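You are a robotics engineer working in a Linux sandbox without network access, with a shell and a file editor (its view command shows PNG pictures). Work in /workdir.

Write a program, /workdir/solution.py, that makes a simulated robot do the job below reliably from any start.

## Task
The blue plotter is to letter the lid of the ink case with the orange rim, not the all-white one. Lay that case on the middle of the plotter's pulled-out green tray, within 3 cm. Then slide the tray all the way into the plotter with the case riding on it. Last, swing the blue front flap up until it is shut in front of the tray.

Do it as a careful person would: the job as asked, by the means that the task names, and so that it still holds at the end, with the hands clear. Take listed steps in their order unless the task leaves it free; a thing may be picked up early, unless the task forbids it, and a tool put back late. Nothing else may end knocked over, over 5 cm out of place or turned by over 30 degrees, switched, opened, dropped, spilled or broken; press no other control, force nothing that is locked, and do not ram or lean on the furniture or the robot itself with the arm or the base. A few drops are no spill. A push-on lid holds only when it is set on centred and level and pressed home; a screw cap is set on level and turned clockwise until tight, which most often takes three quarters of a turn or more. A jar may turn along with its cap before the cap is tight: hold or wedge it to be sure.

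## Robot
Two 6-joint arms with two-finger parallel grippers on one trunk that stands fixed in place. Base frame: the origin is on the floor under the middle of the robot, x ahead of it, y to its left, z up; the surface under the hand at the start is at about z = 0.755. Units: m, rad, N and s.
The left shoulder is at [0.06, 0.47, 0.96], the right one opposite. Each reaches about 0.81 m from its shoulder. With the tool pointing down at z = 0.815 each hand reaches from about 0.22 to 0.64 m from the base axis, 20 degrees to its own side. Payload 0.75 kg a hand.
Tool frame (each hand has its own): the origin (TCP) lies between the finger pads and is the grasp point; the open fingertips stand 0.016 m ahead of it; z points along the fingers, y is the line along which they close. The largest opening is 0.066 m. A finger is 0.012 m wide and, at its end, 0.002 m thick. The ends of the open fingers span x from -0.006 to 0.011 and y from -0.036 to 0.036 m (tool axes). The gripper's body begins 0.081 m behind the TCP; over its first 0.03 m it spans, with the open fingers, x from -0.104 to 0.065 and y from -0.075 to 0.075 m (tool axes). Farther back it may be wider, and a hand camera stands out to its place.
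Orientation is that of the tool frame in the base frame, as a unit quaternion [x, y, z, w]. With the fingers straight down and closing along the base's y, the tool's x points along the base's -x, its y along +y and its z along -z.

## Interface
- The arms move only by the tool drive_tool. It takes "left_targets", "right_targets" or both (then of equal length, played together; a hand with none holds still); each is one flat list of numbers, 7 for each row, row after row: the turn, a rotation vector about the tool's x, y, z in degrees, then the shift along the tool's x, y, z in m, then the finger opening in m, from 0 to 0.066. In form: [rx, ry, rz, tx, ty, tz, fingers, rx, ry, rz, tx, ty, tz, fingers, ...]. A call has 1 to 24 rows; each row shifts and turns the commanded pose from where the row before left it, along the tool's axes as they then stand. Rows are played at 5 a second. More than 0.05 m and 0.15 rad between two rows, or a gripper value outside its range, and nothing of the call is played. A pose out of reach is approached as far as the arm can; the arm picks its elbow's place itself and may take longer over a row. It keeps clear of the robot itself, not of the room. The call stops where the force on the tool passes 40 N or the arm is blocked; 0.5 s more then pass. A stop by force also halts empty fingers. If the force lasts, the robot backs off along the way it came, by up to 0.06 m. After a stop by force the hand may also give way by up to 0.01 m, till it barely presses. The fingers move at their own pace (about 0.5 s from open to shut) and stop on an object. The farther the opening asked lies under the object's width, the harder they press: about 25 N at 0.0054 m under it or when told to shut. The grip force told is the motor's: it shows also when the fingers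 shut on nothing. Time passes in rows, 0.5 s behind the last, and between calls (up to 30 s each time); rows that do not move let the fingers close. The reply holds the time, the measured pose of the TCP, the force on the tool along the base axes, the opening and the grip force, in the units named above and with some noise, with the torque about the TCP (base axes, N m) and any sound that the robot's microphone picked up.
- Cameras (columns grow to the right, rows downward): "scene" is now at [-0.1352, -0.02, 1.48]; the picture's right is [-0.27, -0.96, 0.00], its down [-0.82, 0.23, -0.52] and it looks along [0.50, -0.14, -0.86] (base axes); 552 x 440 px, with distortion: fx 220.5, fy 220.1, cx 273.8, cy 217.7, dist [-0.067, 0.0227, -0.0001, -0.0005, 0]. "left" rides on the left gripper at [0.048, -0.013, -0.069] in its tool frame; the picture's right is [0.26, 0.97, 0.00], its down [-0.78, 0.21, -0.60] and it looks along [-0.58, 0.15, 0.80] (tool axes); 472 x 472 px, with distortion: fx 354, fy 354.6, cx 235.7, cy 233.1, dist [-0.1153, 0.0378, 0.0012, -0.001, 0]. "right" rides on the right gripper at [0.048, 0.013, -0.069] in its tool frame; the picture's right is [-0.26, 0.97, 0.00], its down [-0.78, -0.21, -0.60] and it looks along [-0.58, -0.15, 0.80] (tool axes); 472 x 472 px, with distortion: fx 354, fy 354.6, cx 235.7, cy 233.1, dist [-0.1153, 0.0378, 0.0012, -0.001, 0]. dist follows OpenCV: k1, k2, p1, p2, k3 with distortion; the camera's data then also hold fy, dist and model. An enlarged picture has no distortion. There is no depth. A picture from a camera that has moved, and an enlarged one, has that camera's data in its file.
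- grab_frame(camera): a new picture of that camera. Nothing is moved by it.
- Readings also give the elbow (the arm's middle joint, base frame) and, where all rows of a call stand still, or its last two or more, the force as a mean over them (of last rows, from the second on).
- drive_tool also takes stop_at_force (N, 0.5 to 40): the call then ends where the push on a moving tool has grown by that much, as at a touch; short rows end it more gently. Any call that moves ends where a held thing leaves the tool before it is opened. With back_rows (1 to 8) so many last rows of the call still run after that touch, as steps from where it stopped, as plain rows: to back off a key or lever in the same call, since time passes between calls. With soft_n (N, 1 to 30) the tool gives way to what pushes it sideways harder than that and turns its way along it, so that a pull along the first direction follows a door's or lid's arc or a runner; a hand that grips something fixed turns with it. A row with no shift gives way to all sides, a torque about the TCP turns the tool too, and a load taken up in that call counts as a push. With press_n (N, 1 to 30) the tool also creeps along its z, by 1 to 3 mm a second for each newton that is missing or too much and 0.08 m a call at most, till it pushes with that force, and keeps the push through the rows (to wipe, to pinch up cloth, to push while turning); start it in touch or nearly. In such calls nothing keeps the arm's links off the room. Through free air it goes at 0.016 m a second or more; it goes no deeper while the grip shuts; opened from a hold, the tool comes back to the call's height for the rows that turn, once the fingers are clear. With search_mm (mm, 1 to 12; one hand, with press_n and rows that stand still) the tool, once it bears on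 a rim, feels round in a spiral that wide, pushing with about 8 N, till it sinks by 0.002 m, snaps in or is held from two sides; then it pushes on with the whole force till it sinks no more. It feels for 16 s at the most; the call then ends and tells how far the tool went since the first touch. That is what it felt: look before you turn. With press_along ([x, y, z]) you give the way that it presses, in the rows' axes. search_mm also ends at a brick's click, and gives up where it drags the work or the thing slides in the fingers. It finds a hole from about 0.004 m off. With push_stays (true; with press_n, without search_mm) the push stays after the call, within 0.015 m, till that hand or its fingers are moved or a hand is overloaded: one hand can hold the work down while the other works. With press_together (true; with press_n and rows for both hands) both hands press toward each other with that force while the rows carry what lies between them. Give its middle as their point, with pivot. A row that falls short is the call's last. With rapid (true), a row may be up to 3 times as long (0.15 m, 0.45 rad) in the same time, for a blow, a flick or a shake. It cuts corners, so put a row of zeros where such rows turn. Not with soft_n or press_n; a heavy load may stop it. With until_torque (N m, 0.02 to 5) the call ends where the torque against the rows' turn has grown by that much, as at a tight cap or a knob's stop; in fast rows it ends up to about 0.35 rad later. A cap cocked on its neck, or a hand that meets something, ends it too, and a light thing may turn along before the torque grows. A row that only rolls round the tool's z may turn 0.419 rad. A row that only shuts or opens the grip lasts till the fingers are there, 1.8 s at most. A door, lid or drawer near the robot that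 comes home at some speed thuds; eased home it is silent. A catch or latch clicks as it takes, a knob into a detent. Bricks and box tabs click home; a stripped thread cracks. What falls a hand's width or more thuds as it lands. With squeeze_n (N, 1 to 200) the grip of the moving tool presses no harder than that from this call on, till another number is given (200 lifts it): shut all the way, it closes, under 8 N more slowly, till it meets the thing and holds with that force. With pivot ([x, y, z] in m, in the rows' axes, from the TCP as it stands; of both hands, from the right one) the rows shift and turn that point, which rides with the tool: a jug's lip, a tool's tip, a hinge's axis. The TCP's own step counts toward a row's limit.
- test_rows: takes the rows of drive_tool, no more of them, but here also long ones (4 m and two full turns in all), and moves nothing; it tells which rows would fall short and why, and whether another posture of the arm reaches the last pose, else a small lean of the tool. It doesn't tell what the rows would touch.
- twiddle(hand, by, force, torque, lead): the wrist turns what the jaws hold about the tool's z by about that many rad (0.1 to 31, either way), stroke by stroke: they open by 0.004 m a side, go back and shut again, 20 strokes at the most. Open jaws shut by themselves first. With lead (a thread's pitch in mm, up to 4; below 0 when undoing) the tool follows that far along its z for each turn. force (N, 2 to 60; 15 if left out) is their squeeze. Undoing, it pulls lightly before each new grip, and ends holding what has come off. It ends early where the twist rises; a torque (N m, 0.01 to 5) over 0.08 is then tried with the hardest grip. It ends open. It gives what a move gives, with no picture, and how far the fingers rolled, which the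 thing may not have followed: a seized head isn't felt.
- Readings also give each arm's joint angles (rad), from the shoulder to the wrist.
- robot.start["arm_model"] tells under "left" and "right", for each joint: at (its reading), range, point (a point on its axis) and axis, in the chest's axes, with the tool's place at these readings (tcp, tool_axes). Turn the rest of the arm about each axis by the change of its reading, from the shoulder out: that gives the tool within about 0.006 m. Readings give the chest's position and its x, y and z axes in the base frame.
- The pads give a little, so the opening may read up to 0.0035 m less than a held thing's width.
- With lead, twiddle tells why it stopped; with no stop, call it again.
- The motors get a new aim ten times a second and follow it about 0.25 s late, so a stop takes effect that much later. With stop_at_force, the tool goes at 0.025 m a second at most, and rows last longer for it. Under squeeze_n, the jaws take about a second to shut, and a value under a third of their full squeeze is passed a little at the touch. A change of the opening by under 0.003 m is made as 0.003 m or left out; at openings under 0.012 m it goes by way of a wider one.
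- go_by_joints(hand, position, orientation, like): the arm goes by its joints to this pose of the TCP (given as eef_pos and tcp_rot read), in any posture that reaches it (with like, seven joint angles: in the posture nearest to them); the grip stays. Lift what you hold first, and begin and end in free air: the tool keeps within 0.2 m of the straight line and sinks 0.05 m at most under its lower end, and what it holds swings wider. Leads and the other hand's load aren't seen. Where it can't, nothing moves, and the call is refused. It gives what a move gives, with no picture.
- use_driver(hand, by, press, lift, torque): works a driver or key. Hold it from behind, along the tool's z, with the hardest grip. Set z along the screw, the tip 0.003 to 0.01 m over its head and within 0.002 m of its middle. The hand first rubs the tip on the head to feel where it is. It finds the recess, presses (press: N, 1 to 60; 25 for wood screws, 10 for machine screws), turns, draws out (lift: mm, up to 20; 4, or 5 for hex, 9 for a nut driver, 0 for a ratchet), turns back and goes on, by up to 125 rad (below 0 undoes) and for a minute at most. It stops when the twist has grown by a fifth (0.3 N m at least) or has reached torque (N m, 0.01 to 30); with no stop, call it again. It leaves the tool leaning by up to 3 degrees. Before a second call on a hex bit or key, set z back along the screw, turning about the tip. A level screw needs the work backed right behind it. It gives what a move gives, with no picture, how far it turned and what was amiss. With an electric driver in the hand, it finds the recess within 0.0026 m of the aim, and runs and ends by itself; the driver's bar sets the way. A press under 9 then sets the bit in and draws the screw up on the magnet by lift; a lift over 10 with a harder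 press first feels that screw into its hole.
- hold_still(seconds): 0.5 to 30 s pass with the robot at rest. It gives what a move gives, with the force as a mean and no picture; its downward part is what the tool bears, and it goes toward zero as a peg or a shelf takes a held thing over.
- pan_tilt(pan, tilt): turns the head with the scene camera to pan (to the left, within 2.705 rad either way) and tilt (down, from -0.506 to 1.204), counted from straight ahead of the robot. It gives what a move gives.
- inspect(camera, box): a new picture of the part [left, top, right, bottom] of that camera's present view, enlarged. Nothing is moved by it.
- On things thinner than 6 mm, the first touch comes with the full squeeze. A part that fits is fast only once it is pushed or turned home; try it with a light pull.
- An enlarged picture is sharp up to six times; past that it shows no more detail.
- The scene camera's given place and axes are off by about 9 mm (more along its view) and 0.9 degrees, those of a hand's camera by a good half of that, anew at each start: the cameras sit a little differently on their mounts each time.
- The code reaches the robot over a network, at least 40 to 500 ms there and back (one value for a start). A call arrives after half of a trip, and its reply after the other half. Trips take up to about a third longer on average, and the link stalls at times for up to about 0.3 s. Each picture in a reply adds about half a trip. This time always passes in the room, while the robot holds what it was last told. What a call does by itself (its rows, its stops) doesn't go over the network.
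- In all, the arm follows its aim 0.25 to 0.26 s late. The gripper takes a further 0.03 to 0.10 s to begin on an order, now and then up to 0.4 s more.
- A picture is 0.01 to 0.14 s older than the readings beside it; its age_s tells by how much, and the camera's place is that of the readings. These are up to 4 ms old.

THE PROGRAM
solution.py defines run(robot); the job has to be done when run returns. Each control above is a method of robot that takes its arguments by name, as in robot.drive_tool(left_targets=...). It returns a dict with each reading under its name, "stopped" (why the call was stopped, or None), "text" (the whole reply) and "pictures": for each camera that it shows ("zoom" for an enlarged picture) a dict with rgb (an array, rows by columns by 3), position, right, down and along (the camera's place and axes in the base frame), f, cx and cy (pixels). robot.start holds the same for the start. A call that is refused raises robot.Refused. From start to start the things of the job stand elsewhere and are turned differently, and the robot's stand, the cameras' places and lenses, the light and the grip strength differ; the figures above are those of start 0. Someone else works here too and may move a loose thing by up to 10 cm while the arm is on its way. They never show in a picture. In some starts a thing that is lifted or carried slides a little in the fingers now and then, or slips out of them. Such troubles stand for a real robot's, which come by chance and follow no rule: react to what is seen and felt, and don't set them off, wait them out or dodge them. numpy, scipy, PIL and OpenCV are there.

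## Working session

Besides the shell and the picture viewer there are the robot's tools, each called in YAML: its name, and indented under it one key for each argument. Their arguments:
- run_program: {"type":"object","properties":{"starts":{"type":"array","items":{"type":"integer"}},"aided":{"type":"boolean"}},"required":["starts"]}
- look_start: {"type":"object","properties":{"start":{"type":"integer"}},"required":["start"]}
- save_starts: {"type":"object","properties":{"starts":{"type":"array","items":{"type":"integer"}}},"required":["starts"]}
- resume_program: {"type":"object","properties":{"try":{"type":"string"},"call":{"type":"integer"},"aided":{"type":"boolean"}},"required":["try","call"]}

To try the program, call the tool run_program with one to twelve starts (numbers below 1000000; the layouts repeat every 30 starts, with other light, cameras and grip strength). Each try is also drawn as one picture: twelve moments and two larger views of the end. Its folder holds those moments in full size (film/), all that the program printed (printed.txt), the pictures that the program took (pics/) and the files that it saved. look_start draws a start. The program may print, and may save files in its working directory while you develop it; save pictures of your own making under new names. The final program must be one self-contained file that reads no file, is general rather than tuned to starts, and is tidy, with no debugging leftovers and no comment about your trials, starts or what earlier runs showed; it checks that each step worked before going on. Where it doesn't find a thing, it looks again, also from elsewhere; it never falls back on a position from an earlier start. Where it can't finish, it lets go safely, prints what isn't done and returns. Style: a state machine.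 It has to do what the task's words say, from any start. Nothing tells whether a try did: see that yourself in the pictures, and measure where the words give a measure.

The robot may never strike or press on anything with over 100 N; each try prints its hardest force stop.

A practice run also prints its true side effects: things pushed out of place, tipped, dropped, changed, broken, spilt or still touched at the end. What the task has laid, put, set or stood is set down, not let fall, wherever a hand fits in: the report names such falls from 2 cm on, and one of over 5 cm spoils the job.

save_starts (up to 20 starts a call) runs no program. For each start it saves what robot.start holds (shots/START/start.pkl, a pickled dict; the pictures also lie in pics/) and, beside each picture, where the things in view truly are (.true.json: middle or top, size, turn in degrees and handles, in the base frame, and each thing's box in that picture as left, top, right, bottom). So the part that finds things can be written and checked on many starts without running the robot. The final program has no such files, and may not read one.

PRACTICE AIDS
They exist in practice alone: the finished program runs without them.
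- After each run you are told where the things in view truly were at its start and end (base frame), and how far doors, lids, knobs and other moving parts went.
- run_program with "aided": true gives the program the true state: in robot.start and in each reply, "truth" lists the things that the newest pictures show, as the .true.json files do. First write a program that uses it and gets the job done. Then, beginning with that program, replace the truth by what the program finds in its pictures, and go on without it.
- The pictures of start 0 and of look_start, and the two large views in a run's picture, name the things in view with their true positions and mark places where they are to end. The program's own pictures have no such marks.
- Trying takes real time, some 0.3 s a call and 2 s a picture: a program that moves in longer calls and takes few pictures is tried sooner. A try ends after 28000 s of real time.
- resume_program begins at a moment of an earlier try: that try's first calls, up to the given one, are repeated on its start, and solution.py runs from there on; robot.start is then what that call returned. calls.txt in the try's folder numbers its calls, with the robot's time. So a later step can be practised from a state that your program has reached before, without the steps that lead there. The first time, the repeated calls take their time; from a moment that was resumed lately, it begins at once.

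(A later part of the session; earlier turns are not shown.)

View /tmp/m147.png

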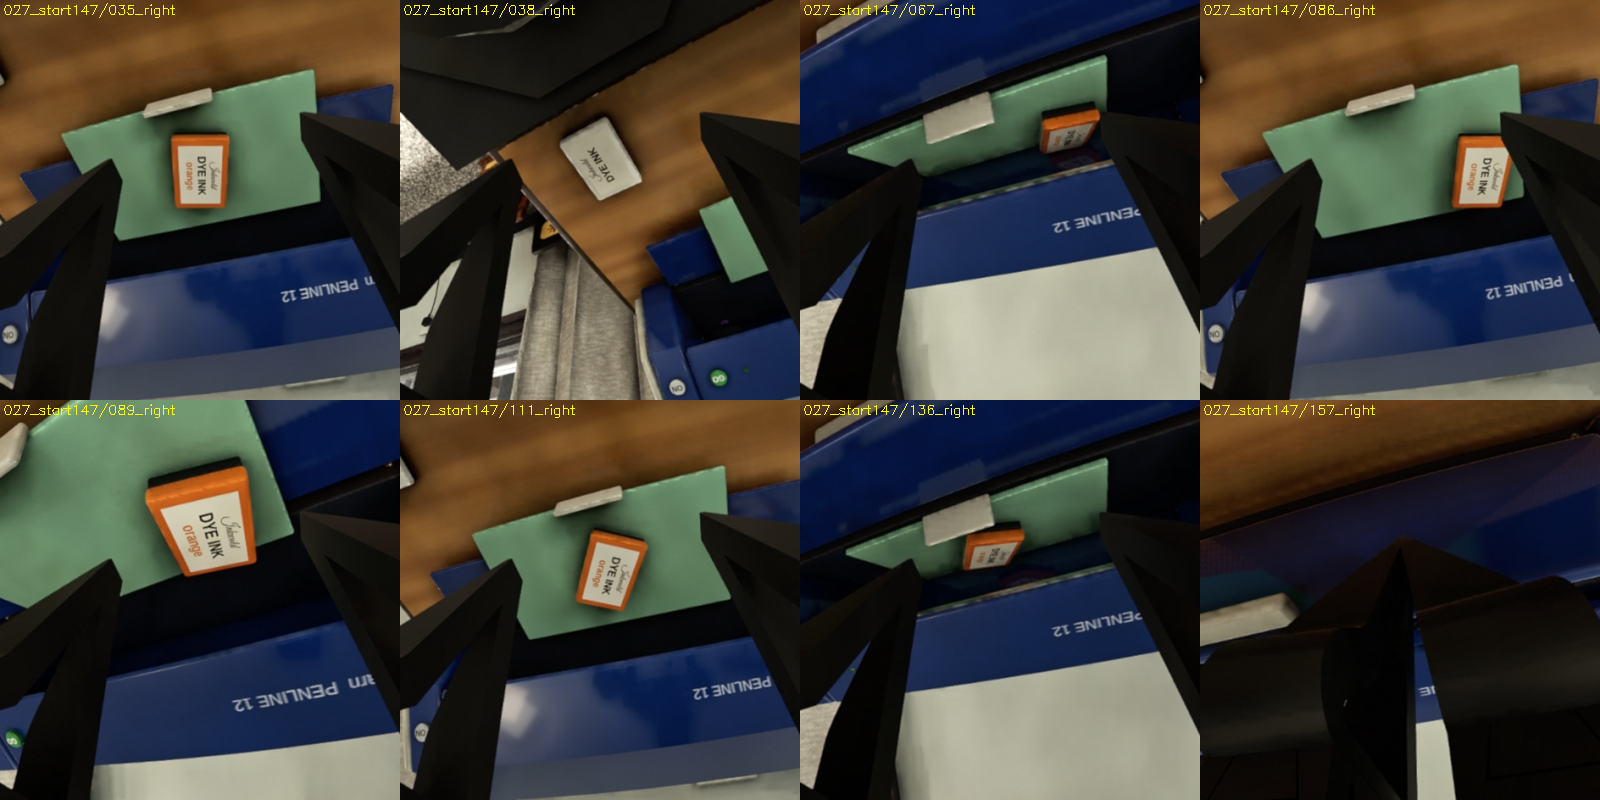

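```bash
cd /workdir && python3 -m py_compile solution.py && echo compiled; cmp solution.py runs/027_start147/solution.py && echo "same as last run"; grep -nE "^(import|from) " solution.py; echo ---; grep -nEi "open\(|imwrite|imread|pickle|truth|np\.load|np\.save|debug|todo|trial|earlier run|start [0-9]|layout|sleep" solution.py; echo ---; grep -n "print(" solution.py; echo ---; tail -70 solution.py
```

```text
compiled
same as last run
8:import enum
9:import itertools
10:from collections import Counter, namedtuple
12:import cv2
13:import numpy as np
14:from scipy.ndimage import map_coordinates
15:from scipy.optimize import least_squares, minimize
16:from scipy.spatial.transform import Rotation
---
395:        error = minimize(lambda trial: -contrast(trial, image, 1.5 * sigma).mean(), error,
---
1236:                print("%s: %s" % (state.name, setback))
1242:        print("Not done: %s." % "; ".join(self.STEPS[self.steps_done:])
1249:            print("While getting clear: %s" % setback)
---
        short = end - arm.tip[0]
        arm.follow(arm.line_to(tip_at(last, -0.07, 0, 0.83)), free=False)
        if lead is None or abs(short) > 0.022:
            raise Setback("the tray did not come to its end stop")
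        arm.correct(shift(short, 0, 0) @ arm.tool)
        self.room.tray_out = False
        return State.CHECK_TRAY

    def check_tray(self):
        """Sees that the case still lies where it was put; failing that, looks once more from above."""
        middle = self.sight_in_slot()
        if middle is None:
            in_place = self.pulled_again
        else:
            in_place = np.linalg.norm(middle - place(self.case)[:2]) < 0.018
        self.steps_done = 2 if in_place else 0
        return State.LIFT_FLAP if in_place else State.PULL_TRAY

    def pull_tray(self):
        arm = self.arm
        entry, pull = plan_pull(arm)
        arm.grip = 0.0
        arm.travel(entry[0])
        arm.settle(entry[1])
        arm.follow(arm.line_to(entry[2], 0.008), free=False)
        self.room.tray_out = self.pulled_again = True
        stopped = arm.follow(arm.checked(pull), free=False)
        lead = None if stopped else arm.press(pull[-1], -INWARD, firmness=3, reach=0.025)
        short = arm.tip[0] - HANDLE_X - HANDLE_THICK
        arm.follow(arm.line_to(shift(0, 0, 0.05) @ pull[-1]), free=False)
        if lead is None or short > 0.025:
            raise Setback("the tray did not come out")
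        return State.CHECK_CASE

    def lift_flap(self):
        arm, _, lean, y = self.stance
        edge = HINGE_X - FLAP_LENGTH
        arm.grip, arm.clicked = 0.0, False
        arm.travel(tip_at(lean, edge - 0.04, y, 0.81))
        self.feel_table(lean, edge - 0.03, y)
        arm.settle(tip_at(lean, edge - 0.018, y, UNDER_FLAP_Z), 0.0015)
        if arm.press(tip_at(lean, edge - 0.003, y, UNDER_FLAP_Z), INWARD, firmness=2, reach=0.02) is not None:
            arm.correct(shift(edge + 0.004 - arm.tip[0], 0, 0) @ arm.tool)
        arm.follow(arm.checked(on_flap(lean, y, 0.077, np.linspace(0, 55, 14) * DEG)), free=False)
        arm.follow(arm.line_to(on_flap(lean, y, 0.08, 42 * DEG), 0.008), free=False)
        arm.settle(on_flap(lean, y, 0.075, 45 * DEG), 0.003)
        if shows_tray(arm.look()):
            raise Setback("the flap did not come up")
        return State.LATCH_FLAP

    def latch_flap(self):
        arm, _, lean, y = self.stance
        arc = on_flap(lean, y, 0.075, np.linspace(48, 88, 12) * DEG)
        lead = None
        if not arm.follow(arm.checked(arc[:-1]), free=False):
            lead = arm.press(arc[-1], INWARD, firmness=16, reach=0.012)
        # The joints' friction counts toward the force stop, so a stiff catch needs a brisker push.
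        for extra in (0.006, 0.012):
            if lead is not None and not arm.clicked:
                arm.press(arc[-1], INWARD, firmness=1, reach=0.012)
                arm.follow(arm.joints_for(shift(lead + extra, 0, 0) @ arm.tool[None]), free=False)
        arm.follow(arm.line_to(tip_at(lean, -0.06, y, 0.85)), free=False)
        if not arm.clicked:
            raise Setback("the flap did not click shut")
        self.steps_done = 3
        return State.DONE


def run(robot):
    Job(robot).run()
```

```bash
cd /workdir && for d in runs/027_start*; do echo "$d: $(tr '\n' '|' < $d/printed.txt) calls=$(wc -l < $d/calls.txt)"; done; grep -n "Setback(\"" solution.py
```

```text
runs/027_start121: Done.| calls=89
runs/027_start122: Done.| calls=84
runs/027_start125: APPROACH: the case is not where it was|Done.| calls=121
runs/027_start127: GRASP: the case is not where it was|Done.| calls=94
runs/027_start131: DRAG: the case is not where it was|Done.| calls=103
runs/027_start133: Done.| calls=90
runs/027_start136: Done.| calls=87
runs/027_start139: DRAG: the case is not where it was|Done.| calls=94
runs/027_start144: APPROACH: the case is not where it was|Done.| calls=101
runs/027_start145: Done.| calls=88
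runs/027_start146: Done.| calls=115
runs/027_start147: Done.| calls=138
754:            raise Setback("the %s arm has no clear way" % self.hand)
822:            raise Setback("the %s arm was stopped: %s" % (self.hand, stopped))
824:            raise Setback("the %s arm fell short of its goal" % self.hand)
835:            raise Setback("the %s arm can't follow that line" % self.hand)
1167:        raise Setback("the hand can't reach behind the tray's handle")
1325:        raise Setback("no hand camera makes out the tray")
1395:            raise Setback("the case is not where it was")
1397:            raise Setback("the case is beyond the hand's reach")
1406:            raise Setback("the case is out of the fingers")
1432:            raise Setback("the table is not where it should be")
1447:            raise Setback("the plotter is not in sight")
1489:        raise Setback("the case with the orange rim is not in sight")
1500:            raise Setback("no hand reaches the case")
1507:            raise Setback("the case is not where it was")
1521:            raise Setback("the fingertips missed the lid")
1525:            raise Setback("the arm was stopped: %s" % stopped)
1537:            raise Setback("the fingers did not get round the case")
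1541:            raise Setback("the fingers missed the case")
1570:            raise Setback("the case is out of the fingers")
1583:            raise Setback("the case is not to be seen on the tray")
1595:            raise Setback("no hand reaches the tray's handle")
1610:            raise Setback("the tray did not come to its end stop")
1638:            raise Setback("the tray did not come out")
1654:            raise Setback("the flap did not come up")
1670:            raise Setback("the flap did not click shut")
```

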